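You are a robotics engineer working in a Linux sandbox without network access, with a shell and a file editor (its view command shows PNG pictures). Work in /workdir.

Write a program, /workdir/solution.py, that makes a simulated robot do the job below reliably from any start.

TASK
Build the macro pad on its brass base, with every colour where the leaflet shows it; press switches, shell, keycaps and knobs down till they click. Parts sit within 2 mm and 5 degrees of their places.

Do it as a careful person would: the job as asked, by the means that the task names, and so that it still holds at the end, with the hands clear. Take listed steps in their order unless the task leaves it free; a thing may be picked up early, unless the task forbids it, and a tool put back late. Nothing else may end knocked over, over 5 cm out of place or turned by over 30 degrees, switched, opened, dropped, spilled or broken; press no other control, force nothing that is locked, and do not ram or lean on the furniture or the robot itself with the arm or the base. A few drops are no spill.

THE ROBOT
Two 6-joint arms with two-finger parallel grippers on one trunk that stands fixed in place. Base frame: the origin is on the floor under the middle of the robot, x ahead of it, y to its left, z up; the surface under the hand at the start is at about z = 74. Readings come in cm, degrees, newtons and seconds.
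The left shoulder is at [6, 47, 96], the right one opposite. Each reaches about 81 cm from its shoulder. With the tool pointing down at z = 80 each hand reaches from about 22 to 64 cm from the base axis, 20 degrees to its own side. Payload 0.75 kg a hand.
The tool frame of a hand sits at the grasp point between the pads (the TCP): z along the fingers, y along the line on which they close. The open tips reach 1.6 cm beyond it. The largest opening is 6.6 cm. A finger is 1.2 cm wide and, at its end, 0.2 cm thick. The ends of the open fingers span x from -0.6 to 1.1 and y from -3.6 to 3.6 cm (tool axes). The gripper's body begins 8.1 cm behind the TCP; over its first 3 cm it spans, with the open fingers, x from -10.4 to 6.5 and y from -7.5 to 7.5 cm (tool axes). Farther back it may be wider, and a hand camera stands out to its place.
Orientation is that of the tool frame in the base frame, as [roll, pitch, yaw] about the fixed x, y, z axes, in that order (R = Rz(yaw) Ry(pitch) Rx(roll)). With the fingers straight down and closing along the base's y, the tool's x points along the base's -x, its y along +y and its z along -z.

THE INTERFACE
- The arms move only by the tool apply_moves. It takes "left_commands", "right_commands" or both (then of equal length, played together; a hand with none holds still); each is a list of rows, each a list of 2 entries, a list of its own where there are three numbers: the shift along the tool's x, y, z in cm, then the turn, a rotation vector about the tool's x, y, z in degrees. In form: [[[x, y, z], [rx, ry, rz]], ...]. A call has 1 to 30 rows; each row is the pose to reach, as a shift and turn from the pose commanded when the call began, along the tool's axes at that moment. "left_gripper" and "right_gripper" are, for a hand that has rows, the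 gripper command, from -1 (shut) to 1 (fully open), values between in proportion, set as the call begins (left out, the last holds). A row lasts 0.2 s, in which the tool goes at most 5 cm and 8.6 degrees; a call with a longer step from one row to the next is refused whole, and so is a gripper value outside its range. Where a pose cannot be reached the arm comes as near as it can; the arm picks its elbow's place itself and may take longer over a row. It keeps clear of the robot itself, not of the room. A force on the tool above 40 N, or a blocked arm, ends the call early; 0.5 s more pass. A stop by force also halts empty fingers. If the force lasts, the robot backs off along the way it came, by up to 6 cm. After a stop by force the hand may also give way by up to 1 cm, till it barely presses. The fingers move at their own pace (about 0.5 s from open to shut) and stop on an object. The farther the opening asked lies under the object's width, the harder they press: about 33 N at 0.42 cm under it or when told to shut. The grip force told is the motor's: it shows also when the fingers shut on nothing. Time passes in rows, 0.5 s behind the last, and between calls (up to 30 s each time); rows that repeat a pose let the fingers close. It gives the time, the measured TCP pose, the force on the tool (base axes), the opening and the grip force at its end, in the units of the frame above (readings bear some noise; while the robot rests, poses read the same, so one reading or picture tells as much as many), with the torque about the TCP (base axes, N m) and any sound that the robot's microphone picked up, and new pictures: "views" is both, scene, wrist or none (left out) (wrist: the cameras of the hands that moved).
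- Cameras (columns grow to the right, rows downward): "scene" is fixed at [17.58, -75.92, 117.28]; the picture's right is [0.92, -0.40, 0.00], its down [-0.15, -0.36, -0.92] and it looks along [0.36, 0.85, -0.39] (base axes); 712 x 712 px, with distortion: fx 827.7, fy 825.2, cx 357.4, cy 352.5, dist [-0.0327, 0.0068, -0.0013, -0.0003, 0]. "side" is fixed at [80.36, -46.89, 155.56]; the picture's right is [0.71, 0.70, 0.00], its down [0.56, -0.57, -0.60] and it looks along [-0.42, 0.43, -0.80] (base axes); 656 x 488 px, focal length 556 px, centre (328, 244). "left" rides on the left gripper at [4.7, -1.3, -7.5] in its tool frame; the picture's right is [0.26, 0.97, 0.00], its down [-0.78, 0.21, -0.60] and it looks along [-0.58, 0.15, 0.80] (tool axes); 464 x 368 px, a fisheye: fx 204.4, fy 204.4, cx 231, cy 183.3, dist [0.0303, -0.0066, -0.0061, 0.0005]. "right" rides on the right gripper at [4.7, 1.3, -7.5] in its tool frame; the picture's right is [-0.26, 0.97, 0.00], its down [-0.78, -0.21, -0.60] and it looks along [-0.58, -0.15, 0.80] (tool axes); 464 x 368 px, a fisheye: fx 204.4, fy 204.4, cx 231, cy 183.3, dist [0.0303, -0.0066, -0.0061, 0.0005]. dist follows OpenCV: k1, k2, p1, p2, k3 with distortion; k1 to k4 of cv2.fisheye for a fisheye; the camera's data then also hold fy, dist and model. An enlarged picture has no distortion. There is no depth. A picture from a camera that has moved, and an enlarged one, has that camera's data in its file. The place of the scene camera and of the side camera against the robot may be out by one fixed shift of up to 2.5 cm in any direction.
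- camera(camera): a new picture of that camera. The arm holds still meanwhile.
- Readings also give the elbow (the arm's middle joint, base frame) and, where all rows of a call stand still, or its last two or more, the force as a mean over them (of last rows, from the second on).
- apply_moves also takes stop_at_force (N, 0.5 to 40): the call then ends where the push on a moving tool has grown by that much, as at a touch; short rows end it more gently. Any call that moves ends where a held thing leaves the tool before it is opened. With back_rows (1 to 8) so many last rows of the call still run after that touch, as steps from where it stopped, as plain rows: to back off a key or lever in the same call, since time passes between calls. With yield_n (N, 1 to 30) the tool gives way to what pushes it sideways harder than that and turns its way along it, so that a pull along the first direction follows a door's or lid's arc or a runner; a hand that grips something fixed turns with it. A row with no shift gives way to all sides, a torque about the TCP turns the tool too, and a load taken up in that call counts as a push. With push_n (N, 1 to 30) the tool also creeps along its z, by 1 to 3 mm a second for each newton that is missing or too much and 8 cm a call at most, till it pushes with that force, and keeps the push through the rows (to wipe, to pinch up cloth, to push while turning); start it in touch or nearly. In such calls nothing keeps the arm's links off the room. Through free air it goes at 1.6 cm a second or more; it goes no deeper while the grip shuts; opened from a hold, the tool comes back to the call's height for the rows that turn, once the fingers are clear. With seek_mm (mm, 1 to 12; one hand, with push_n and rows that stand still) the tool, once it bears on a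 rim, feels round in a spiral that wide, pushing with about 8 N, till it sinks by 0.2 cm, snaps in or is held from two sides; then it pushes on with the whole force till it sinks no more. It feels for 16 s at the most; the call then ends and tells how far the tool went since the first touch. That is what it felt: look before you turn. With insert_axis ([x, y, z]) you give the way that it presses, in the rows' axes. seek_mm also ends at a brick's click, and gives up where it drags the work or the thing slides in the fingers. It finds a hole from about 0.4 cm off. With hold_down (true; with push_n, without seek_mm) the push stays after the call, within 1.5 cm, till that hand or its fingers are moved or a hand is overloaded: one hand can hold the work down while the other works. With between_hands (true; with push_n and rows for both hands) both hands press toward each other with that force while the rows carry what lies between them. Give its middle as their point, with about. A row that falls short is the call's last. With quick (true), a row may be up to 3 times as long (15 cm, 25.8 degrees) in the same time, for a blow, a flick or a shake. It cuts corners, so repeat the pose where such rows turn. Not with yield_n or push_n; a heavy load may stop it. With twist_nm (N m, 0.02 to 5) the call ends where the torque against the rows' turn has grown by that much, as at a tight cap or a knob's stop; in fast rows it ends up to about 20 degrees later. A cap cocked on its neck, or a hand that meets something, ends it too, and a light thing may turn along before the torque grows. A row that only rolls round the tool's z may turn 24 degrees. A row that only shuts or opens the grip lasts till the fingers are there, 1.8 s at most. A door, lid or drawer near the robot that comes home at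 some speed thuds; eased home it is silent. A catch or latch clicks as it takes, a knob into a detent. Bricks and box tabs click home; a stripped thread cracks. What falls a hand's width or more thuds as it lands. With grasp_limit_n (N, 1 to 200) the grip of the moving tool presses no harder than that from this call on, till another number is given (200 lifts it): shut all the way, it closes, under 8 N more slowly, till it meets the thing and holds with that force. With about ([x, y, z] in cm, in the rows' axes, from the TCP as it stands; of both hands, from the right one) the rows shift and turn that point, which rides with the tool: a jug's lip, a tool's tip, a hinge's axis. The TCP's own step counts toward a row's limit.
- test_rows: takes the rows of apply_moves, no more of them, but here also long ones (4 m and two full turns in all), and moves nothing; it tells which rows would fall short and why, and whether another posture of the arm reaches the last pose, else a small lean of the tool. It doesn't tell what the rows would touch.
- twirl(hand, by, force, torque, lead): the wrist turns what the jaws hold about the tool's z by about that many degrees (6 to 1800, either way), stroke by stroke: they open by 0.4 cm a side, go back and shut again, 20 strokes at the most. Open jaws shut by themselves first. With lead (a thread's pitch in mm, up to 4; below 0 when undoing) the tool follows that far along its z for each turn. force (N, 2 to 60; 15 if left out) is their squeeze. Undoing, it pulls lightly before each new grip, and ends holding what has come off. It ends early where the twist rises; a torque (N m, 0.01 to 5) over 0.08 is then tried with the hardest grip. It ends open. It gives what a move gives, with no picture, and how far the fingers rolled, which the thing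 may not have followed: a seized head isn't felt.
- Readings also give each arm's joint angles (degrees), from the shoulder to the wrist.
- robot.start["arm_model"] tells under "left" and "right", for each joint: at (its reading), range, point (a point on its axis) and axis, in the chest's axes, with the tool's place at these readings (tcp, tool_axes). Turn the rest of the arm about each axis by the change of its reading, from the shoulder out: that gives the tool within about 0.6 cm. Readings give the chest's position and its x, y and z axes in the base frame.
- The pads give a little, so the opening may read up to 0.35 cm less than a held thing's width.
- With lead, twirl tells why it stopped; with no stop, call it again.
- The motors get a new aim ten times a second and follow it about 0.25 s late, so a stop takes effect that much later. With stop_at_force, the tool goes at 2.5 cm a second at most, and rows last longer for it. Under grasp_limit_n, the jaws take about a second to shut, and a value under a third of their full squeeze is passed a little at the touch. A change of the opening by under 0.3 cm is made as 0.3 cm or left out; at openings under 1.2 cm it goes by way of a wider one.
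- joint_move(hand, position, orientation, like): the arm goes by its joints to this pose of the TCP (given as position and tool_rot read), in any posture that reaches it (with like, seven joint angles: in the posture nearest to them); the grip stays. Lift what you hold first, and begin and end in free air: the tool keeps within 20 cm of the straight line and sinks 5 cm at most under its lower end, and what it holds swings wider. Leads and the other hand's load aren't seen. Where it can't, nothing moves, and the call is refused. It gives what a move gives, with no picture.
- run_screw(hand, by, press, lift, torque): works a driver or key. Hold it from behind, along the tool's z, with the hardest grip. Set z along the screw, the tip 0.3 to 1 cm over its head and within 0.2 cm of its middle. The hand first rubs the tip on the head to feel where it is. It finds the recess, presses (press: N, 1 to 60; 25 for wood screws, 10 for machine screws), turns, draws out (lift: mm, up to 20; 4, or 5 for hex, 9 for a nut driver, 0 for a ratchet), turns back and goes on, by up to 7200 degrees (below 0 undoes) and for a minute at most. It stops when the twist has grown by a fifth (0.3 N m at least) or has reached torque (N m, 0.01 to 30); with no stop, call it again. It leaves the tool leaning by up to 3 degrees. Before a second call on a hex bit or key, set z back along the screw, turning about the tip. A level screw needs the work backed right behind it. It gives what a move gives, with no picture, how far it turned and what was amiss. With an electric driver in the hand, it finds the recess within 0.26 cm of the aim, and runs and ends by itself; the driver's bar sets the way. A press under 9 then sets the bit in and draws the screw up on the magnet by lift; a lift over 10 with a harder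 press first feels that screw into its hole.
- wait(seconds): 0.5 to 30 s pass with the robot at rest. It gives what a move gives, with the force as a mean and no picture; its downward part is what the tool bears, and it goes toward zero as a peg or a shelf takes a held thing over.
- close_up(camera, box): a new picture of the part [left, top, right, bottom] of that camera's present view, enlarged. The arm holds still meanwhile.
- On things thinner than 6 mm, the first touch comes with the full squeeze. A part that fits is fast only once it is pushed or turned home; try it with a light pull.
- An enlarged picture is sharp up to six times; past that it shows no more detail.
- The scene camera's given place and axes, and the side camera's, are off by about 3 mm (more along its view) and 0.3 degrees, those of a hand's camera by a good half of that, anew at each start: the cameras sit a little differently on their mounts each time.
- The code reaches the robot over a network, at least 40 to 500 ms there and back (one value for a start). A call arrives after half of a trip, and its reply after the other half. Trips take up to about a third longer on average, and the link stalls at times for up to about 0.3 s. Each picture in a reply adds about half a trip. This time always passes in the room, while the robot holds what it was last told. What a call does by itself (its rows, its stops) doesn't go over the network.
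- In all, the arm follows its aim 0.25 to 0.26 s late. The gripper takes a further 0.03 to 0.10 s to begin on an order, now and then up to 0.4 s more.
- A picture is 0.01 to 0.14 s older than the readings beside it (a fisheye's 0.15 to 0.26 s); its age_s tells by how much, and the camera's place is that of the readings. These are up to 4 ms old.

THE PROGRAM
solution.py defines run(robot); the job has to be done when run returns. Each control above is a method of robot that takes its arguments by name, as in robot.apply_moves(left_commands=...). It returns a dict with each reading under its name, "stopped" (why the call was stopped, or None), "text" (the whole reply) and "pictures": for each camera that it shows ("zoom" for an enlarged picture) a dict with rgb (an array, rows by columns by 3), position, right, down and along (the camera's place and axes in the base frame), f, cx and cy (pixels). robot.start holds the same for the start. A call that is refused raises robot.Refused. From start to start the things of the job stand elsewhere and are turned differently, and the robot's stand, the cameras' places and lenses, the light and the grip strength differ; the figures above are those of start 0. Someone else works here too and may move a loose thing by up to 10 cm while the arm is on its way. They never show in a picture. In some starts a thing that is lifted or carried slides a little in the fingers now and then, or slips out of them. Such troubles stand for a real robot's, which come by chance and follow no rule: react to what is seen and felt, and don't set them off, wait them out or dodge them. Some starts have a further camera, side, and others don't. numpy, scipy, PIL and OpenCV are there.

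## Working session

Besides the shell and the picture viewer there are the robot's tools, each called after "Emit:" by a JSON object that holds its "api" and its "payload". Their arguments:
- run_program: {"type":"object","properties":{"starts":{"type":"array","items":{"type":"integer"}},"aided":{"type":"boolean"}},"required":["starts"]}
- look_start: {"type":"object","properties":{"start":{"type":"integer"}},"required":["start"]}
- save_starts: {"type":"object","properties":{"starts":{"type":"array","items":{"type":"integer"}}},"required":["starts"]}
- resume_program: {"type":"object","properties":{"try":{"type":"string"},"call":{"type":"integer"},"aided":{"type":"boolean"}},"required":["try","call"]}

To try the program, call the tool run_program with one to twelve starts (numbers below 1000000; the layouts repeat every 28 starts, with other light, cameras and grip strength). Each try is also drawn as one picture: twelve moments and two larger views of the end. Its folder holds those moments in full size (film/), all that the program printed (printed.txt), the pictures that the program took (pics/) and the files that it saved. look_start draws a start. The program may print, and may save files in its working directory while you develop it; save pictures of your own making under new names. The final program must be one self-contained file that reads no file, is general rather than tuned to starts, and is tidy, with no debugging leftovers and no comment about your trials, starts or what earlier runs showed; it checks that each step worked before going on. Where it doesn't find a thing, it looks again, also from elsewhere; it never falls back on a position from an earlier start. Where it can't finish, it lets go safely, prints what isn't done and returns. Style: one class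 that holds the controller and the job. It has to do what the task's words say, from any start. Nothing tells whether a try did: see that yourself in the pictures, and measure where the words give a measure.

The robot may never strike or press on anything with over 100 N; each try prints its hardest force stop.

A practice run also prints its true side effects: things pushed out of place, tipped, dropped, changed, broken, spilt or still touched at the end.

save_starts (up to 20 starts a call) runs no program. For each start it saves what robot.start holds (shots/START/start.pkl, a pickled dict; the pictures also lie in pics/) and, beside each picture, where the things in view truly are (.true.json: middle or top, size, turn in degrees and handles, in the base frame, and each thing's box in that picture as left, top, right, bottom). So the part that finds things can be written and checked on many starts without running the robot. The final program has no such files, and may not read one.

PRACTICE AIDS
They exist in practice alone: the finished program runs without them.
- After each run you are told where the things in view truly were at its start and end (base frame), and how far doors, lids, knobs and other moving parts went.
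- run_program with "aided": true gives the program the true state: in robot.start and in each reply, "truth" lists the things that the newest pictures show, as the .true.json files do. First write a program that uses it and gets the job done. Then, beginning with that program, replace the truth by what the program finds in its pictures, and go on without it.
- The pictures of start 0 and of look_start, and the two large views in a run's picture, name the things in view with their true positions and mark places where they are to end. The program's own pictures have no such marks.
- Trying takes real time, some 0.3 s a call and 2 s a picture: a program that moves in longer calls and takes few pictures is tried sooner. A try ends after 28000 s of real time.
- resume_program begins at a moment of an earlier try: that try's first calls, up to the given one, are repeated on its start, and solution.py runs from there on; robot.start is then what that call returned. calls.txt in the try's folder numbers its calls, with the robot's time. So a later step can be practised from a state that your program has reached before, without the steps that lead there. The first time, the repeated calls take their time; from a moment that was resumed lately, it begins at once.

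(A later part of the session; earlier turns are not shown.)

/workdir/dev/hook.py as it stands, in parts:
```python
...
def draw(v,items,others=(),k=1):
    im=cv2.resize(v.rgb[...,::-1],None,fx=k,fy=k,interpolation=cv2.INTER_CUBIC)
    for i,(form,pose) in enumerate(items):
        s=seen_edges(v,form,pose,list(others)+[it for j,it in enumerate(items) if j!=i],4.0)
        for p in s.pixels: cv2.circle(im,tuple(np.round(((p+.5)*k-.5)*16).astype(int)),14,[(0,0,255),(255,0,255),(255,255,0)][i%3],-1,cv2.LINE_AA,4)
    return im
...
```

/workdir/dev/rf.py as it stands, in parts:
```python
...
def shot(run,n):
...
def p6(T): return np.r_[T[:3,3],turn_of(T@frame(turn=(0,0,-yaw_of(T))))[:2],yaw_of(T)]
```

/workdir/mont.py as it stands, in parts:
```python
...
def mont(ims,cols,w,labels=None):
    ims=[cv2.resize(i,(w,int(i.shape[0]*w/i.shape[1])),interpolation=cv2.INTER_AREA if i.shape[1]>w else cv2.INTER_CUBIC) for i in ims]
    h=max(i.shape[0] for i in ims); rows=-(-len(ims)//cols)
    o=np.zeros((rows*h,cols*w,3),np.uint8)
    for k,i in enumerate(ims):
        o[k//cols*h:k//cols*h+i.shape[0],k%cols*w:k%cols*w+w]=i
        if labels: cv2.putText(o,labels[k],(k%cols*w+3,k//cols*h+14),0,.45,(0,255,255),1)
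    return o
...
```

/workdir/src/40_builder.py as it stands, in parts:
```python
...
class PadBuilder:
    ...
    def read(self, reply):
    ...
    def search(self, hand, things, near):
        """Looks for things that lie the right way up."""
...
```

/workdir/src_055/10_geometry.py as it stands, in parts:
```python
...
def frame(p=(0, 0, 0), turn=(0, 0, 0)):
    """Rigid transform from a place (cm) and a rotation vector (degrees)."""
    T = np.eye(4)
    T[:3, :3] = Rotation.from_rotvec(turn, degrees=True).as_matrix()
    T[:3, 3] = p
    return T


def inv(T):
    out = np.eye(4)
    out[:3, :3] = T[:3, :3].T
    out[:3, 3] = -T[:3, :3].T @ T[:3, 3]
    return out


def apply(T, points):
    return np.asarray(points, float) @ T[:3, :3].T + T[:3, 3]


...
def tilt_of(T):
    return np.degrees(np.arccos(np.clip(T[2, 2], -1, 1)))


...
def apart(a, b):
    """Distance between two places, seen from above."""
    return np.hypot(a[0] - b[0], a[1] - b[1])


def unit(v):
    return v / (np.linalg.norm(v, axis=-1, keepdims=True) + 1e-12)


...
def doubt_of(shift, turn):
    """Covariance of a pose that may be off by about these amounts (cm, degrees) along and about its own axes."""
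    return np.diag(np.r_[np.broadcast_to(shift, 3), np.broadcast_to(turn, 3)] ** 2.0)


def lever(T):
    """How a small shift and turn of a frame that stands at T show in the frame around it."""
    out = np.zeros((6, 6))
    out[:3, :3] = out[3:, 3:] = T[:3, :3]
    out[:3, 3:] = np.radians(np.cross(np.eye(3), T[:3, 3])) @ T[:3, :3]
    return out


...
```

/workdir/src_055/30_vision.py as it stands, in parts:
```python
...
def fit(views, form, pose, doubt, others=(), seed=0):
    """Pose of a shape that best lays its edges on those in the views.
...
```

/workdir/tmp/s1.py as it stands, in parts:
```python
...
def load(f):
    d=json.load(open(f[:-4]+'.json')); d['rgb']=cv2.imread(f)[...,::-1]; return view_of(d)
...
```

```bash
cd /workdir && sed -n 800,1150p src/40_builder.py; cat src/50_run.py
```

```text
        thing.home = thing.pose if thing.home is None else thing.home
        riders = [(part, inv(thing.pose) @ part.pose) for part in self.lying() if covers(thing, part.pose[:3, 3])]
        try:
            for stop in stops:
                self.line(hand, shifted(stop, (0, 0, 0.05)) @ inv(hand.grip), 0.9)
            beyond = shifted(stop, (*gap(self.where(hand) @ hand.grip, stop)[:2], 0.05)) @ inv(hand.grip)
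            if self.posture(hand, beyond) is not None:
                self.line(hand, beyond, 0.5)
        finally:
            thing.known = False
            self.let_go(hand)
            for part, place in riders:
                self.suppose(part, thing.pose @ place, 0.4, 2)
        if thing in self.trays:
            self.rise(hand, 6, 1.5)
        self.insist(hand, thing)

    # ------------------------------------------------------------ bringing things within reach

    def move_pad(self, goal):
        """Drags the pad to a pose, passing between the trays only straight toward or away from the robot."""
        near, far = sorted((self.pad.pose[:3, 3], goal[:3, 3]), key=lambda p: p[0])
        corner = frame((near[0] + 3, far[1], TABLE), turn_of(goal))
        hand = min(self.hands, key=lambda each: (each.held is not None,
                                                 apart(far, each.chain.points[SHOULDER]) - each.side))
        self.at_pad.hand = None
        self.drag(hand, self.pad, [corner, goal] if far[0] > corner[0, 3] else [goal])

    def haul(self, tray, goal):
        """Drags a tray to a pose, and finds the parts on it before and after."""
        hand = self.hand_for(tray)
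        self.search(hand, [part for part in self.parts if self.hand_for(part) is hand], tray.pose[:3, 3])
        riders = [part for part in self.lying() if covers(tray, part.pose[:3, 3])]
        try:
            self.drag(hand, tray, [goal])
        finally:
            for part in riders:
                part.known = False
        self.search(hand, riders, tray.pose[:3, 3])

    def bring_near(self, hand, part):
        """Hauls the tray under a part toward the robot till the hand reaches all that lies on it."""
        tray = self.key_tray if part.small else self.case_tray
        self.find(hand, tray)
        if not covers(tray, part.pose[:3, 3]):
            return
        way = unit(np.array([-1.0, -(tray is self.key_tray), 0]))
        places = [each.pose[:3, 3] for each in self.lying() if covers(tray, each.pose[:3, 3])]
        for length in np.arange(2, 16, 0.5):
            if max(apart(p + length * way, hand.chain.points[SHOULDER]) for p in places) < REACH - 1.5:
                break
        self.haul(tray, shifted(tray.pose, length * way))

    def landing(self, hand):
        """A tool pose that sets the held part on the bare table, leaning so that the part is nearest to upright."""
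        part = hand.held
        leans = LEANS if part.small else (0,)
        lean = min(leans, key=lambda lean: max(tilt_of(grasp((0, 0, 0), 0, lean) @ hand.grip), 15) + abs(lean) / 100)
        spots = [(x, hand.side * y, TABLE + 0.5) for x in range(25, 42, 2) for y in range(2, 42, 2)]
        for spot in sorted(spots, key=lambda p: apart(p, hand.tool[:3, 3])):
            for turn in sorted(range(0, 360, 20), key=lambda turn: abs(wrap(turn - yaw_of(hand.tool)))):
                goals = [grasp(spot, turn, each) for each in (lean, leans[0], leans[-1])]
                points = apply(goals[0] @ hand.grip, part.form.edges[:, :3])
                free = not any(covers(thing, points, 3).any() for thing in (self.pad, *self.trays, *self.lying()))
                if free and all(self.room(apply(T, BODY), part) > 0.3 and self.reaches(hand, T) for T in goals):
                    return shifted(goals[0], (0, 0, TABLE - points[:, 2].min()))
        raise Trouble(f"there is no room to set the {part.name} down")

    def fetch(self, hand, part):
        """Moves a small part that has tumbled or strayed to the bare table, and turns it toward upright on the way."""
        self.seize(hand, part, self.choose_hold(hand, part, self.rescues(part)))
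        part.source = None
        self.put_down(hand)
        if self.at_pad.hand is hand:
            self.copy_error(self.at_pad, hand)

    def ready_pad(self, hand):
        """Sees to it that both hands reach the pad, and that this one has had a good look at it."""
        if hand.held and not hand.held.small and not (self.pad.known and self.at_pad.hand is hand):
            self.put_down(hand)
        self.find(hand, self.pad)
        if not all(self.reaches(self.hand_for(part), self.over(part, (0, 0, part.tips))) for part in self.parts):
            self.move_pad(WORKPLACE)
        if self.at_pad.hand is not hand:
            self.park(self.other(hand))
            for height in (9, 4):
                goal = self.pad.pose @ grasp((0, 0, self.pad.top + height), 90 + 90 * hand.side)
                self.travel(hand, goal, opening=None if hand.held else OPEN)
                self.insist(hand, self.pad)
            self.at_pad.hand = hand
            self.copy_error(hand, self.at_pad)

    # ------------------------------------------------------------ building

    def over(self, part, tips):
        """Tool pose with the fingertips at a point of a part that is in its place."""
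        return self.pad.pose @ part.place @ grasp(tips, 90 + 90 * self.hand_for(part).side)

    def best_hold(self, hand, part):
        self.find(hand, part)
        return self.choose_hold(hand, part, self.holds(hand, part), WORKPLACE @ part.place)

    def assign(self, part):
        """Gives a large part to the hand that has the better hold on it."""
        holds = [(self.best_hold(hand, part), hand) for hand in self.hands]
        part.hand = min(holds, key=lambda pair: pair[0].cost if pair[0] else np.inf)[1]
        return part.hand

    def pick(self, hand, part):
        hold = self.best_hold(hand, part)
        far = hold is None or (part.small and apart(part.pose[:3, 3], hand.chain.points[SHOULDER]) > REACH - 0.6)
        if far and tilt_of(part.pose) < UPRIGHT:
            self.bring_near(hand, part)
        for _ in range(4):
            if part.small and self.best_hold(hand, part) is None:
                self.fetch(hand, part)
        self.seize(hand, part, self.best_hold(hand, part))
        self.lift(hand)
        self.measure_grip(hand)

    @staticmethod
    def overreach(hand):
        """How much farther down the held part the fingertips are than they should be."""
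        return hand.held.tips - apply(inv(hand.grip), TIP)[2]

    def insert(self, hand, part):
        """Carries the held part over its place on the pad and lets it down as far as it slides."""
        def goal(height=0.0):
            return shifted(self.pad.pose @ aim @ inv(hand.grip), (0, 0, height))

        aim = AIM @ part.place if part.small else part.place
        self.park(self.other(hand))
        self.copy_error(self.at_pad, hand)
        self.travel(hand, goal(part.entry + 2.3) if part.small else goal(3.7) @ frame((0, 4.5 * hand.side, 0)))
        self.measure_grip(hand)
        self.insist(hand, self.pad)
        if apart(self.where(hand)[:3, 3], goal()[:3, 3]) > 0.8:
            self.line(hand, goal(4.5), 0.6)
        if not part.small:
            self.align(hand, goal(), 3.0, 0.1, 0.5)
        self.lower(hand, goal(), part.entry + 0.9, 0.12)
        self.measure_grip(hand)
        self.measure(hand, self.pad, wary=False)
        self.align(hand, goal(), part.entry + 0.1, 0.04, 0.25)
        for size in (0, 1, 1.6):
            if size:
                self.stir(hand, size)
                self.measure_grip(hand)
                self.loosen(self.pad, 0.25, 1.2)
                if part.small:
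                    self.measure(hand, self.pad, wary=False)
            height = self.lower(hand, goal(), 0.15 * (part.kind == "switch"), 0.2, 0.5, 0.16 if part.small else 0.4)
            aside = np.hypot(*gap(self.where(hand) @ hand.grip, self.pad.pose @ part.place)[:2])
            if height < part.free + np.clip(self.overreach(hand), 0, 0.15) and aside < 0.24:
                return
        raise Trouble(f"the {part.name} doesn't slide into its place")

    def press(self, hand, part, most):
        """Presses ever harder till the part has clicked, and so has any that popped loose."""
        for force in range(8, most + 1, 6):
            if not part.clicked or self.popped:
                self.bear(hand, force)

    def tap(self, hand, part):
        """Presses a part that lies in its place with the shut fingertips."""
        self.mating, goal = part, self.over(part, part.button)
        if np.linalg.norm(gap(self.where(hand), shifted(goal, (0, 0, 2)))[:3]) > 1:
            self.line(hand, shifted(goal, (0, 0, 2)), 0.6)
        self.fingers(hand, 0, grasp_limit_n=200)
        self.lower(hand, goal, 0.55)
        self.lower(hand, goal, 0, 0.2)
        self.press(hand, part, 20)
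        self.relax(hand)
        self.rise(hand, 3)

    def sits(self, hand, part):
        """Looks at the pad and at a part on it. Tells whether the part lies in its place, pressed home or not."""
        part.known = False
        self.loosen(self.pad, 0.15, 0.7)
        bare, self.pad.form = self.pad.form, shape(self.pad.form, moved(part.form, part.place))
        try:
            whole = self.measure(hand, self.pad, wary=False)
        finally:
            self.pad.form = bare
        part.known = self.measure(hand, part)
        if self.at_pad.hand is hand:
            self.copy_error(hand, self.at_pad)
        return part.known and self.in_place(part, part.pose) and (whole or part.small)

    def in_place(self, part, pose, within=0.2):
        off = inv(self.pad.pose @ part.place) @ pose
        straight = tilt_of(off) < (7 if part.small else 2.5) and (abs(yaw_of(off)) < 5 or not part.period)
        return straight and np.hypot(*off[:2, 3]) < within and off[2, 3] < 0.45

    def lies_ready(self, hand, part):
        """Whether a part that isn't held lies in its place already."""
        self.find(hand, part)
        if apart(part.pose[:3, 3], (self.pad.pose @ part.place)[:3, 3]) > 1:
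            return False
        self.travel(hand, self.over(part, (0, 0, part.top + 2)), opening=OPEN)
        return self.sits(hand, part)

    def lay(self, hand, part):
        """Takes a part and lays it in its place. It is pressed in the same go, unless the fingers are in its way."""
        if not hand.held and covers(self.pad, part.pose[:3, 3]):
            self.pick(hand, part)
        self.ready_pad(hand)
        if not hand.held:
            self.pick(hand, part)
        if part.kind == "shell" and hand.hold.width < part.half[1]:
            part.source = None
            self.put_down(hand)
            raise Trouble("the shell had to be moved clear first")
        if self.overreach(hand) > 0.35 or tilt_of(DOWN @ hand.grip) > 25:
            self.put_down(hand)
            raise Trouble(f"the {part.name} was gripped too low or askew")
        self.mating = part
        self.insert(hand, part)
        if part.kind != "switch":
            self.press(hand, part, 20 if part.button else 8)
        if part.button and not part.clicked:
            self.measure_grip(hand)
            if not self.in_place(part, self.where(hand) @ hand.grip, 0.26):
                raise Trouble(f"the {part.name} doesn't go down")
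        self.let_go(hand)
        if not self.sits(hand, part) and not part.clicked:
            raise Trouble(f"the {part.name} doesn't lie in its place")

    def assemble(self, part):
        """Puts a part in its place on the pad, and presses it till it clicks if it is one that does."""
        hand = self.hand_for(part)
        if not part.clicked and (hand.held or not self.lies_ready(hand, part)):
            hand = hand if hand.held or part.small else self.assign(part)
            self.lay(hand, part)
        if part.button and not part.clicked:
            self.tap(hand, part)
        if part.button and not part.clicked:
            raise Trouble(f"the {part.name} hasn't clicked")
        self.pad.form = shape(self.pad.form, moved(part.form, part.place))
        if not part.small:
            self.pad.colour, self.pad.face = part.colour, part.seat + part.face
        self.pad.top = max(self.pad.top, part.seat + part.top)
        self.parts.remove(part)
        part.known = False

    def secure(self):
        """Presses the fitted parts anew till all that popped loose have clicked back. A keycap presses its switch."""
        for part in self.things:
            if self.popped and part.clicked and part.kind != "switch":
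                hand = self.hand_for(part)
                self.ready_pad(hand)
                self.park(self.other(hand))
                self.copy_error(self.at_pad, hand)
                self.travel(hand, self.over(part, (0, 0, self.pad.top - part.seat + 2)), opening=OPEN)
                self.insist(hand, self.pad)
                self.tap(hand, part)

    # ------------------------------------------------------------ the whole job

    def put_down(self, hand):
        """Lays the held part back where it was taken from, or else on the bare table."""
        part = hand.held
        goal = None if part.source is None else self.corrected(hand, part.source @ inv(hand.grip))
        part.source = None
        if goal is None or not self.reaches(hand, shifted(goal, apply(self.bearing(hand, goal[:3, 3]), (-1, 0, 0)))):
            goal = self.landing(hand)
        self.travel(hand, shifted(goal, (0, 0, 2.5)))
        self.align(hand, goal, 0.8, 0.05, 0.3)
        self.lower(hand, goal, 0, 0.2)
        self.let_go(hand)
        part.known = False

    def recover(self, keep=False):
        """Gets both hands into free air after a mishap. A part that is still held is kept or laid back."""
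        for hand in self.hands:
            thing = hand.held
            if thing and (thing.clicked or not thing.rest or hand.opening < hand.hold.width - 0.4):
                self.let_go(hand)
                thing.known = False
            elif self.where(hand)[2, 3] < TRAVEL - 1:
                self.relax(hand)
                if not thing:
                    self.fingers(hand, min(hand.opening + 1, OPEN))
            self.lift(hand)
            if hand.adrift:
                self.jump(hand, self.where(hand))
            if hand.held and not keep:
                self.put_down(hand)

    def persist(self, step, *arguments):
        """Tries a step till it works, with a fresh grip on every other try. Tells whether it did."""
        for attempt in range(TRIES):
            try:
                if attempt:
                    self.recover(keep=attempt % 2 == 1)
                step(*arguments)
                return True
            except Exception as trouble:
                print(f"Try {attempt + 1}: {trouble}.")
        if step != self.recover:
            self.persist(self.recover)
        return False

    def wake(self):
        """Brings each hand to its own side, the one that is farther over first."""
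        for hand in sorted(self.hands, key=lambda hand: -hand.side * hand.tool[1, 3]):
            self.jump(hand, self.parking(hand))
            self.find_fingers(hand)

    def survey(self):
        self.find(self.left, self.pad)
        for hand, tray in zip(self.hands, self.trays):
            parts = [part for part in self.parts if self.hand_for(part) is hand]
            self.search(hand, parts + [tray], self.pad.pose[:3, 3] + (3, 26 * hand.side, 0))
            tray.home = tray.pose

    def put_back(self, thing):
        """Sees to it that the pad or a tray stands where it was found."""
        def astray():
            off = inv(thing.home) @ thing.pose
            return np.hypot(*off[:2, 3]) > 2.5 or abs(yaw_of(off)) > 15

        if thing.home is None:
            return
        thing.known &= thing is self.pad
        self.find(self.hand_for(thing), thing)
        if astray() and thing is self.pad:
            self.move_pad(thing.home)
        elif astray():
            self.haul(thing, thing.home)
        if astray():
            raise Trouble(f"the {thing.name} isn't back in its place")

    def run(self):
        going = self.persist(self.wake) and self.persist(self.survey)
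        while going and self.parts:
            going = self.persist(self.assemble, self.parts[0])
        undone = [f"fitting the {part.name}" for part in self.parts]
        undone += [f"putting the {tray.name} back" for tray in self.trays if not self.persist(self.put_back, tray)]
        for _ in range(2):
            self.persist(self.secure)
            back = self.persist(self.put_back, self.pad)
            if not self.popped:
                break
        undone += ["putting the pad back"] * (not back) + ["pressing back a part that popped loose"] * (self.popped > 0)
        for hand in self.hands:
            self.persist(self.park, hand)
        print("Not done: " + ", ".join(undone) + "." if undone else "The macro pad is built.")
def run(robot):
    PadBuilder(robot).run()
```

```bash
cd /workdir && cat tmp/t21.py; echo ------; cat dev/rf.py; echo -----; cat tmp/stage.py; echo -----; cat dev/hook.py; cat tmp/full.py; cat tmp/dl.sh; ls runs | tail -8
```

```text
exec(open('/workdir/dev/rf.py').read())
exec(open('/workdir/src/40_builder.py').read().split('class PadBuilder')[0])
import time
run='/workdir/runs/063_start310'
st=pickle.load(open(run+'/state_396.pkl','rb')); pad=st['pad']
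d=shot(run,127); print(d.true['centre'],d.true['yaw'],d.true['tilt'],p6(pad.pose).round(1))
eye=d.views[0].T[:3,3]; mid=apply(d.pose,(0,0,.76)); ray=mid-eye; ims=[]
for z in (76.4,76.8,77.2):
  for occ in (0,1):
    m=eye+ray/ray[2]*(z-eye[2]); t=time.time()
    f=fit_anyhow(d.views,d.thing,m,ray,d.others+[(pad.form,pad.pose)]*occ)
    print(z,occ,apply(f.pose,(0,0,.6)).round(1),round(tilt_of(f.pose)),round(f.score,2),round(f.evidence),round(time.time()-t,1))
    ims.append(draw(d.views[0],[(d.form,f.pose)],k=1))
cv2.imwrite('tmp/a.png',mont(ims,6,250,['']*6))
------
exec(open('/workdir/dev/v.py').read())
import re
_P={}
def picfiles(run):
    if run not in _P:
        fs=[f for f in sorted(glob.glob(run+'/pics/*.png'),key=lambda f:int(os.path.basename(f).split('_')[0])) if not os.path.basename(f).startswith('000')]
        m=re.findall(r'END .* pics (\d+)',open(run+'/log.txt').read())
        _P[run]=fs[-int(m[0]):] if m else fs
    return _P[run]
def TH(): return {t.name:t for t in things_of_the_job()}
THINGS=TH()
def shot(run,n):
    run=run if '/' in run else glob.glob(f'/workdir/runs/{run}*')[0]
    d=SimpleNamespace(**pickle.load(open(f'{run}/f{n:03d}.pkl','rb')))
    d.views=[SimpleNamespace(**v,rgb=np.ascontiguousarray(cv2.imread(picfiles(run)[v['index']-1])[...,::-1]),slopes=None) for v in d.views]
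    d.thing=THINGS[d.name]; d.form=d.form or d.thing.form
    forms=[finger_shape(max(d.opening-.1,0))]
    if d.held and d.ctx!='measure_grip': forms.append(THINGS[d.held].form)
    d.others=list(zip(forms,d.others)); d.n=n
    return d
def shots(run,pred):
    run=run if '/' in run else glob.glob(f'/workdir/runs/{run}*')[0]
    for f in sorted(glob.glob(run+'/f???.pkl')):
        d=pickle.load(open(f,'rb'))
        if pred(d): yield shot(run,int(f[-7:-4]))
def p6(T): return np.r_[T[:3,3],turn_of(T@frame(turn=(0,0,-yaw_of(T))))[:2],yaw_of(T)]
-----
class Staged(BaseException): pass
class Stage(Dev):
    """practice only: lets go of parts round the pad, to rehearse the recovery"""
    def plan(s,large,small):
        s.rng=np.random.default_rng(int(abs(s.left.tool[:3,3]).sum()*1000))
        s.due={p.name:int(s.rng.random()<small) if p.small else large for p in s.parts}
    def insert(s,hand,part):
        if not s.due[part.name]: return super().insert(hand,part)
        s.due[part.name]-=1; r=s.rng
        if part.small: off=frame((*r.uniform(-1,1,2)*r.choice([.6,2.5]),part.entry+r.uniform(.5,2.3)))
        else: off=frame((r.normal()*1.5,r.uniform(-.5,5.5),r.uniform(2.5,3.7)),(0,0,r.normal()*4))
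        s.park(s.other(hand)); s.copy_error(s.at_pad,hand)
        goal=s.pad.pose@part.place@off@inv(hand.grip)
        if not s.reaches(hand,goal): return super().insert(hand,part)
        s.travel(hand,goal)
        say(f'[{s.n}] LETGO {part.name}',p6(off))
        s.fingers(hand,hand.hold.width+.6); s.fingers(hand,0); hand.adrift=True
        raise Staged
    def persist(s,step,*a):
        while True:
            try: return super().persist(step,*a)
            except Staged:
                super().persist(s.recover)
def run(robot):
    b=Stage(robot); b.plan(2,.5); guarded(b,b.run)
-----


import pickle, time, traceback
np.set_printoptions(precision=2,suppress=True,linewidth=220)
LOG=open('log.txt','w',buffering=1)
def say(*a): print(*a,file=LOG)
def draw(v,items,others=(),k=1):
    im=cv2.resize(v.rgb[...,::-1],None,fx=k,fy=k,interpolation=cv2.INTER_CUBIC)
    for i,(form,pose) in enumerate(items):
        s=seen_edges(v,form,pose,list(others)+[it for j,it in enumerate(items) if j!=i],4.0)
        for p in s.pixels: cv2.circle(im,tuple(np.round(((p+.5)*k-.5)*16).astype(int)),14,[(0,0,255),(255,0,255),(255,255,0)][i%3],-1,cv2.LINE_AA,4)
    return im
def p6(T): return np.r_[T[:3,3],turn_of(T@frame(turn=(0,0,-yaw_of(T))))[:2],yaw_of(T)]
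class Dev(PadBuilder):
    def __init__(s,robot):
        s.n=0; s.truth={}; s.shots=0; s.t=0; s.log=[]; s.pics=0; s.depth=0; s.ctx=[]
        super().__init__(robot); s.note(robot.start)
    def note(s,r):
        held=[h.held.name for h in s.hands if h.held]
        for t in r.get('truth') or []:
            o=s.truth.get(t['name']); s.truth[t['name']]=t
            if o and 'size' in t and np.linalg.norm(np.subtract(o['centre'],t['centre']))>.45 and not any(all(w in t['name'].split() for w in n.split()) for n in held):
                say('   MOVED',s.n,t['name'],o['centre'],o['yaw'],'->',t['centre'],t['yaw'],'tilt',t['tilt'],t['foot_top_z'])
        s.t=r.get('t',s.t)
    def call(s,control,**k):
        s.n+=1; r=super().call(control,**k); s.note(r)
        if 'left_position' in r:
            for h in s.hands: h.force=np.array(r[h.name+'_ft_force'])
            s.log.append((s.n,control,[(x.joints,x.force,x.tool,x.command) for x in s.hands]))
        for line in r['text'].split('\n'):
            if line.startswith('heard'): say('   SOUND',s.n,line[:200])
        if r.get('stopped'): say('   STOPPED',s.n,r['stopped'])
        return r
    def trd(s,name):
        for k,t in s.truth.items():
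            if all(w in k.split() for w in name.split()): return t
    def true(s,name):
        t=s.trd(name); return frame((*t['centre'][:2],t['foot_top_z'][0]),(0,0,t['yaw'])) if t else None
    def err(s,thing):
        t=s.trd(thing.name)
        if not t: return ''
        return f"err {(p6(thing.pose)-p6(s.true(thing.name)))[[0,1,2,5]]} tilt {tilt_of(thing.pose):.1f}/{t['tilt']}"
    def picture(s,hand,box=None):
        v=super().picture(hand,box); s.pics+=1; v.index=s.pics; return v
    def match(s,hand,thing,views,guesses,doubt,others,*a):
        pose=guesses[0]; t=time.process_time(); f=super().match(hand,thing,views,guesses,doubt,others,*a); s.shots+=1; t=time.process_time()-t
        if views:
            ims=[cv2.resize(draw(v,[(thing.form,f.pose)],others),(464,464)) for v in views]; cv2.imwrite(f'v{s.shots:03d}_m.jpg',np.hstack(ims),[cv2.IMWRITE_JPEG_QUALITY,85])
            pickle.dump(dict(views=[{k:x for k,x in vars(v).items() if k not in('rgb','slopes')} for v in views],form=thing.form if thing.kind=='base' else None,pose=pose,doubt=doubt,others=[p for _,p in others],opening=hand.opening,held=hand.held and hand.held.name,white=hand.white,found=f,name=thing.name,ctx=s.ctx[-1],true=s.trd(thing.name)),open(f'f{s.shots:03d}.pkl','wb'))
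        say('  '*s.depth+f'[{s.n}] v{s.shots} {s.ctx[-1]} {thing.name}',p6(f.pose),'d',gap(pose,f.pose),f'{f.score:.2f} e{f.evidence:.0f} {t:.1f}s','' if f.ok else 'NO'); return f
    def lower(s,hand,goal,*a,**k):
        n=s.n; z=super().lower(hand,goal,*a,**k); say('  '*s.depth+f'[{s.n}] lower {s.n-n} {a}',gap(goal,s.where(hand)),hand.force,hand.opening); return z
    def bear(s,hand,force):
        z=hand.tool[2,3]; super().bear(hand,force); say('  '*s.depth+f'[{s.n}] bear {force} dz {hand.tool[2,3]-z:.2f}',hand.force,hand.opening)
    def keep(s,tag):
        d={k:v for k,v in vars(s).items() if k not in('robot','log')}
        for x in s.hands: x.eye.slopes=None
        pickle.dump(d,open(f'state_{s.n}.pkl','wb')); say(f'== {tag}: call {s.n} t {s.t:.0f}')
def traced(name,loud):
    inner=getattr(PadBuilder,name)
    def f(s,*a,**k):
        thing=next((x for x in a if hasattr(x,'kind')),None)
        if name in('assemble','put_back'): s.keep(name+' '+thing.name)
        if loud: say('  '*s.depth+f'[{s.n}] > {name}',*[x.name for x in a if hasattr(x,'name')],*[x for x in a if isinstance(x,np.ndarray) and x.ndim==1],*[f'hold {p6(x.grip@frame(TIP)@inv(DOWN))} cost {x.cost:.2f}' for x in a if hasattr(x,'cost')])
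        s.depth+=loud; s.ctx.append(name)
        try: r=inner(s,*a,**k)
        except Exception as e:
            if not getattr(e,'told',0): e.told=1; say('  '*s.depth+f'[{s.n}] TROUBLE in {name}: {e}','' if type(e) is Trouble else traceback.format_exc())
            raise
        finally: s.depth-=loud; s.ctx.pop()
        if name in('confirm','measure') and r: say('  '*s.depth+'   ',s.err(thing),'hand',a[0].error)
        if name=='seize': say('  '*s.depth+'    grip',a[0].opening,a[0].force)
        if name=='sits':
            A,B=s.true('base'),s.true(thing.name)
            say('  '*s.depth+'    SITS',r,*([p6(inv(A@thing.place)@B)[[0,1,2,5]],s.trd(thing.name)['tilt']] if A is not None and B is not None else []))
        return r
    setattr(Dev,name,f)
for n in 'assemble put_back retrace fetch track_down look_out seize drag haul insert tap recover let_go stir put_down lies_ready ready_pad'.split():
    if hasattr(PadBuilder,n): traced(n,1)
for n in 'examine confirm measure measure_grip sits pick search'.split(): traced(n,0)
def resumed(robot,path):
    b=Dev.__new__(Dev); vars(b).update(pickle.load(open('/workdir/runs/'+path+'.pkl','rb'))); b.robot=robot; b.log=[]; b.pics=0; b.mating=None; b.popped=0; [vars(h).setdefault('berth',1.0) for h in b.hands]; b.read(robot.start)
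    for t,new in zip(b.things,things_of_the_job()):
        for k,v in vars(new).items():
            if not hasattr(t,k) or (t is not b.pad and (k in KINDS[t.kind] or k in('form','place'))): setattr(t,k,v)
    return b
def guarded(b,f):
    try: f()
    except Exception: say(traceback.format_exc()); print(traceback.format_exc()[-300:])
    finally: say('END',b.n,'t',b.t,'pics',b.pics,'cpu',time.process_time()); pickle.dump(b.log,open('joints.pkl','wb'))
def run(robot):
    b=Dev(robot); guarded(b,b.run)
#!/bin/bash
# dl.sh run nth-from-last-LETGO lines : compact log after a let-go
d=$(ls -d /workdir/runs/*$1* | tail -1)
n=$(grep -n LETGO $d/log.txt | tail -$2 | head -1 | cut -d: -f1)
tail -n +$n $d/log.txt | grep "LETGO\|MOVED\|> seize\|> slide\|> fetch\|TROUBLE\|lower.*(0, 0.08\|lower.*(-0.6\| err \|grip [0-9]\|SITS\|STOPPED" | sed -e 's/^ *//' -e 's/  */ /g' -e 's/\[ /[/g' -e 's/ \]/]/g' -e 's/ hand \[.*//' -e 's/TROUBLE in/!!/' -e 's/ pad / /' | awk '/^err/{e=$0; next} {if(e!=""){print e; e=""}; print}' | head -$3 | cut -c1-125
062_start311
062_start312
063_start307
063_start308
063_start309
063_start310
063_start311
063_start312
```

```bash
cd /workdir && cat > tmp/t22.py <<'EOF'
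exec(open('/workdir/dev/rf.py').read())
exec(open('/workdir/src/40_builder.py').read().split('class PadBuilder')[0])
import time
run='/workdir/runs/063_start310'
st=pickle.load(open(run+'/state_396.pkl','rb')); pad=st['pad']
d=shot(run,127); print(d.true,p6(pad.pose).round(1))
def fit_any(views, thing, middle, ray, others, spins):
    doubt = doubt_of(0.25, 6)
    doubt[:3, :3] += 0.3 * np.outer(unit(ray), unit(ray))
    fits = []
    for spin in spins:
      for tilt in np.linspace(0, 180, 8)[1:-1]:
        for yaw in range(0, 360 if tilt % 180 else thing.period or 1, 18):
            pose = frame(middle, (0, 0, yaw)) @ frame(turn=(0, tilt, 0)) @ frame((0, 0, -thing.top / 2),(0,0,spin))
            own = lever(inv(pose) @ frame(middle))
            fits.append(fit(views, thing.form, pose, own @ doubt @ own.T, others))
    return max(fits, key=lambda found: found.evidence)
eye=d.views[0].T[:3,3]; mid=apply(d.pose,(0,0,.76)); ray=mid-eye; ims=[cv2.cvtColor(d.views[0].rgb,cv2.COLOR_RGB2BGR)]
for z in (76.6,):
  for sp in (0,22,45,67):
    m=eye+ray/ray[2]*(z-eye[2]); t=time.time()
    f=fit_any(d.views,d.thing,m,ray,d.others,[sp])
    print(z,sp,apply(f.pose,(0,0,.6)).round(1),round(tilt_of(f.pose)),round(f.score,2),round(f.evidence),round(time.time()-t,1))
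    ims.append(draw(d.views[0],[(d.form,f.pose)],k=1))
cv2.imwrite('tmp/a.png',mont(ims,3,420,['']*5))
EOF
python3 tmp/t22.py
```

```text
{'name': 'orange pad switch', 'centre': [28.9, 1.3, 76.7], 'size': [1.6, 1.6, 1.8], 'yaw': -96.0, 'tilt': 57, 'foot_top_z': [75.3, 78.1]} [ 28.5  -2.3  74.    0.    0.  -88.8]
76.6 0 [28.3  0.1 76.5] 50 0.27 7 7.5
76.6 22 [28.5  0.2 76.4] 57 0.47 73 7.3
76.6 45 [28.5  0.2 76.4] 57 0.47 74 7.2
76.6 67 [28.5  0.3 76.1] 124 0.41 44 8.0
```

View /workdir/tmp/a.png

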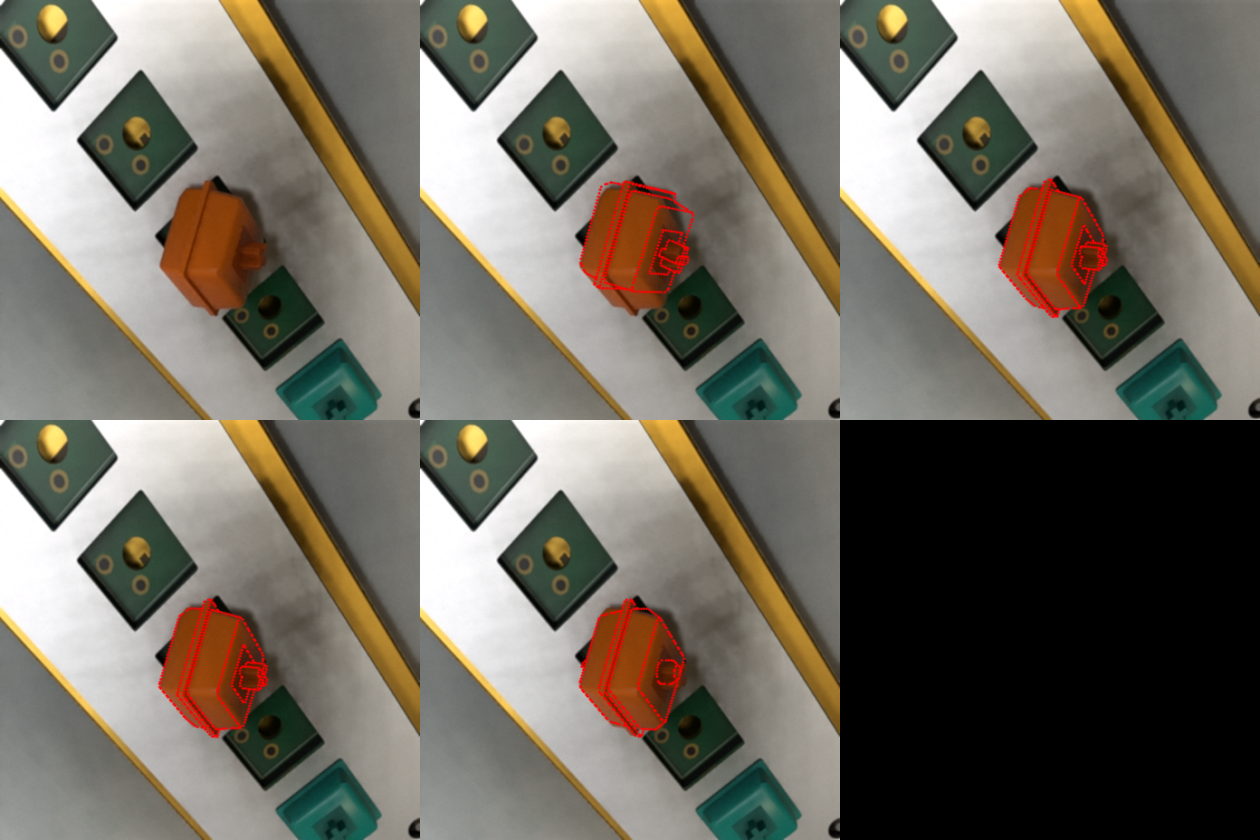

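```bash
cd /workdir && cat > tmp/t23.py <<'EOF'
exec(open('/workdir/dev/rf.py').read())
rows=[]
for run in sorted(glob.glob('/workdir/runs/0[456]*')):
    lg=run+'/log.txt'
    if not os.path.exists(lg): continue
    for l in open(lg):
        m=re.search(r' v(\d+) examine (\w+ \w+)',l)
        if not m: continue
        f=f'{run}/f{int(m[1]):03d}.pkl'
        if not os.path.exists(f): continue
        d=pickle.load(open(f,'rb'))
        if not d['true']: continue
        p=apply(d['found'].pose,(0,0,.6)); t=d['true']
        rows.append((d['name'],os.path.basename(run),int(m[1]),d['found'].score,d['found'].evidence,bool(d['found'].ok),apart(p,t['centre']),tilt_of(d['found'].pose),t['tilt']))
good=[r for r in rows if r[6]<1.8 and abs(r[7]-r[8])<12]; bad=[r for r in rows if r not in good]
print(len(good),len(bad))
for k in ('switch','keycap','knob'):
    g=sorted([r for r in good if k in r[0]],key=lambda r:r[3]); b=sorted([r for r in bad if k in r[0] and r[5]],key=lambda r:-r[3])
    print(k,'good low',[(round(r[3],2),round(r[4])) for r in g[:10]])
    print(k,'bad high',[(r[0].split()[0],r[1][:3],r[2],round(r[3],2),round(r[4]),round(r[6],1),round(r[7]),r[8]) for r in b[:10]])
EOF
python3 tmp/t23.py
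```

```text
119 418
switch good low [(np.float64(0.22), -14), (np.float64(0.26), 5), (np.float64(0.39), 58), (np.float64(0.48), 80), (np.float64(0.49), 69), (np.float64(0.5), 43), (np.float64(0.5), 43), (np.float64(0.51), 69), (np.float64(0.51), 86), (np.float64(0.52), 61)]
switch bad high [('white', '060', 147, np.float64(0.54), 84, np.float64(6.3), 153, 32), ('white', '063', 268, np.float64(0.53), 86, np.float64(2.0), 149, 105), ('white', '050', 178, np.float64(0.52), 92, np.float64(18.2), 7, 32), ('white', '060', 149, np.float64(0.52), 80, np.float64(6.0), 169, 32), ('white', '063', 304, np.float64(0.5), 72, np.float64(4.6), 165, 105), ('white', '050', 186, np.float64(0.47), 67, np.float64(19.4), 149, 32), ('white', '060', 148, np.float64(0.46), 68, np.float64(4.9), 6, 32), ('white', '063', 337, np.float64(0.43), 39, np.float64(5.2), 81, 105), ('white', '063', 356, np.float64(0.42), 45, np.float64(8.0), 75, 32), ('white', '050', 191, np.float64(0.42), 48, np.float64(20.0), 158, 32)]
keycap good low [(np.float64(0.66), 85), (np.float64(0.66), 86), (np.float64(0.68), 101), (np.float64(0.68), 105), (np.float64(0.69), 69), (np.float64(0.7), 66), (np.float64(0.72), 111), (np.float64(0.73), 70), (np.float64(0.73), 72), (np.float64(0.78), 124)]
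keycap bad high [('grey', '051', 190, np.float64(0.68), 59, np.float64(7.4), 11, 0), ('red', '046', 185, np.float64(0.6), 38, np.float64(7.9), 65, 102), ('yellow', '063', 350, np.float64(0.58), 79, np.float64(19.3), 110, 102), ('yellow', '063', 308, np.float64(0.57), 78, np.float64(19.3), 110, 102), ('yellow', '063', 392, np.float64(0.57), 78, np.float64(19.3), 110, 102), ('yellow', '063', 413, np.float64(0.56), 76, np.float64(19.3), 110, 102), ('yellow', '063', 457, np.float64(0.56), 75, np.float64(19.3), 110, 102), ('yellow', '063', 371, np.float64(0.56), 75, np.float64(19.3), 110, 102), ('yellow', '063', 436, np.float64(0.55), 74, np.float64(19.3), 110, 102), ('red', '043', 191, np.float64(0.53), 76, np.float64(8.6), 104, 102)]
knob good low [(np.float64(0.56), 73), (np.float64(0.62), 101), (np.float64(0.62), 85), (np.float64(0.63), 90), (np.float64(0.63), 67), (np.float64(0.67), 72), (np.float64(0.68), 73), (np.float64(0.68), 82), (np.float64(0.74), 111), (np.float64(0.74), 117)]
knob bad high []
```

```bash
cd /workdir && tmp/dl.sh 063_start309 1 24; n=$(grep -n LETGO runs/063_start309/log.txt | tail -1 | cut -d: -f1); tail -n +$n runs/063_start309/log.txt | grep "confirm\|== " | head -24 | cut -c1-170
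```

```text
[1338] LETGO cream shell [-0.49 2.1 3.62 0. 0. 6.02]
err [-0.42 0.26 1.44 0.76] tilt 41.9/42
[1371] > seize left cream shell
[1371] !! seize: the cream shell is out of reach 
[1371] > seize left cream shell
[1371] !! seize: the cream shell is out of reach 
[1371] > seize left cream shell
[1371] !! seize: the cream shell is out of reach 
[1371] > seize left cream shell
[1371] !! seize: the cream shell is out of reach 
[1371] > seize left cream shell
[1371] !! seize: the cream shell is out of reach 
[1371] > seize left cream shell
[1371] !! seize: the cream shell is out of reach 
[1371] > seize left cream shell
[1371] !! seize: the cream shell is out of reach 
[1371] > seize left cream shell
[1371] !! seize: the cream shell is out of reach 
err [0.11 0.07 -0. 0.49] tilt 0.0/0
[1375] > seize left black case tray hold [0. -12.6 0.75 0. 0. 180.] cost -0.75
err [0.21 0.26 -0. 0.19] tilt 0.0/0
[1385] lower 3 (0, 0.08) [0.03 0. -0.04 -0.02 -0.03 0.02] [-2.6 0.7 0.8] 2.48
grip 0.26 [-1.9 1.8 4.1]
err [0.53 0.82 0. 0.65] tilt 0.0/0
== assemble cream shell: call 1344 t 3082
    [1347] v382 confirm cream shell [28.6  -1.28 75.74  0.75  0.38 91.1 ] d [-0.15  0.41  0.64  0.75  0.39 -0.57] 0.37 e42 0.1s NO
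    [1347] v383 confirm cream shell [ 29.    -1.32  75.45  -0.14 -26.91  91.01] d [ 0.27  0.27 -0.   -0.79  7.08 -0.71] 0.37 e53 0.1s NO
    [1347] v384 confirm cream shell [ 29.    -2.13  75.16   0.92 -25.92  90.99] d [ 0.25 -0.44  0.06  0.66 -7.92 -0.72] 0.37 e49 0.1s NO
    [1347] v385 confirm cream shell [28.47 -1.48 75.09 -0.29 15.42 91.07] d [-0.28  0.2  -0.01  0.06 -2.57 -0.6 ] 0.45 e87 0.1s NO
    [1347] v386 confirm cream shell [28.1  -1.3  76.02 -0.37 49.45 91.22] d [-0.63  0.28  0.57  0.33 15.46 -0.35] 0.43 e75 0.1s NO
    [1347] v387 confirm cream shell [ 28.56  -1.25  75.89   1.8    2.17 -89.01] d [-0.19  0.43  0.79  1.78  2.18 -0.65] 0.46 e95 0.1s NO
    [1347] v388 confirm cream shell [ 28.47  -1.29  75.41  -0.76  15.52 -88.91] d [ -0.26   0.29  -0.05  -0.02 -18.48  -0.5 ] 0.43 e81 0.1s NO
    [1347] v389 confirm cream shell [ 28.52  -1.27  75.88   2.11   4.28 -88.81] d [ -0.23   0.42   0.78   2.53 -13.71  -0.75] 0.41 e73 0.1s NO
    [1347] v390 confirm cream shell [ 28.55  -1.3   75.5   -0.37   5.04 -88.9 ] d [-0.2   0.38  0.4  -0.82 23.04 -0.62] 0.43 e67 0.1s NO
    [1347] v391 confirm cream shell [ 29.42  -1.44  74.97  -4.48 -33.6  -88.89] d [ 0.69  0.15 -0.48 -5.29  0.34 -0.59] 0.39 e62 0.1s NO
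    [1348] v392 confirm cream shell [50.43 12.41 73.87 -1.55 -0.16  0.21] d [ 0.38  0.38 -0.33 -1.55 -0.16  0.21] 0.16 e-32 0.1s NO
    [1348] v393 confirm cream shell [  50.4    12.41   73.87   -1.39    0.16 -179.7 ] d [ 0.34  0.38 -0.33 -1.39  0.16  0.3 ] 0.16 e-31 0.1s NO
    [1349] v394 confirm cream shell [45.87 12.3  74.18 -2.28 -1.48 -0.15] d [ 0.01  0.27 -0.02 -2.27 -1.48 -0.18] 0.17 e-18 0.1s NO
    [1349] v395 confirm cream shell [  45.82   12.31   74.17   -1.46   -0.71 -179.9 ] d [-0.04  0.28 -0.03 -1.46 -0.71  0.09] 0.17 e-17 0.1s NO
    [1350] v396 confirm cream shell [ 47.45 -12.07  74.53   0.66  -0.04   1.33] d [-0.09  0.21  0.33  0.66 -0.05  1.33] 0.15 e-51 0.2s NO
    [1350] v397 confirm cream shell [  47.45  -12.12   74.46   -1.73    1.   -179.46] d [-0.09  0.17  0.26 -1.73  1.01  0.55] 0.14 e-55 0.1s NO
    [1353] v398 confirm cream shell [28.51 -1.25 75.67 -2.14  7.36 91.  ] d [-0.42  0.44  0.57 -2.18  7.35 -0.8 ] 0.42 e88 0.1s NO
    [1353] v399 confirm cream shell [ 28.98  -1.26  75.53   0.09 -28.37  91.06] d [ 0.08  0.37  0.07 -0.58  5.62 -0.64] 0.37 e61 0.1s NO
    [1353] v400 confirm cream shell [28.7  -1.26 75.81 -1.78 -6.18 91.12] d [-0.23  0.43  0.71 -2.18 11.8  -0.75] 0.38 e52 0.1s NO
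    [1353] v401 confirm cream shell [28.45 -1.65 74.97  1.31 15.26 91.13] d [-0.48  0.04 -0.13  1.68 -2.73 -0.59] 0.48 e113 0.1s NO
    [1353] v402 confirm cream shell [28.11 -1.84 75.89 -1.34 48.27 91.31] d [-0.79 -0.2   0.44 -0.62 14.28 -0.39] 0.42 e84 0.1s NO
    [1353] v403 confirm cream shell [ 28.54  -1.31  75.95   1.31   0.79 -88.85] d [-0.39  0.38  0.85  1.3   0.8  -0.52] 0.48 e121 0.1s NO
    [1353] v404 confirm cream shell [ 28.44  -1.66  75.     0.58  15.28 -88.89] d [ -0.45  -0.03  -0.46   1.33 -18.7   -0.7 ] 0.45 e106 0.2s NO
```

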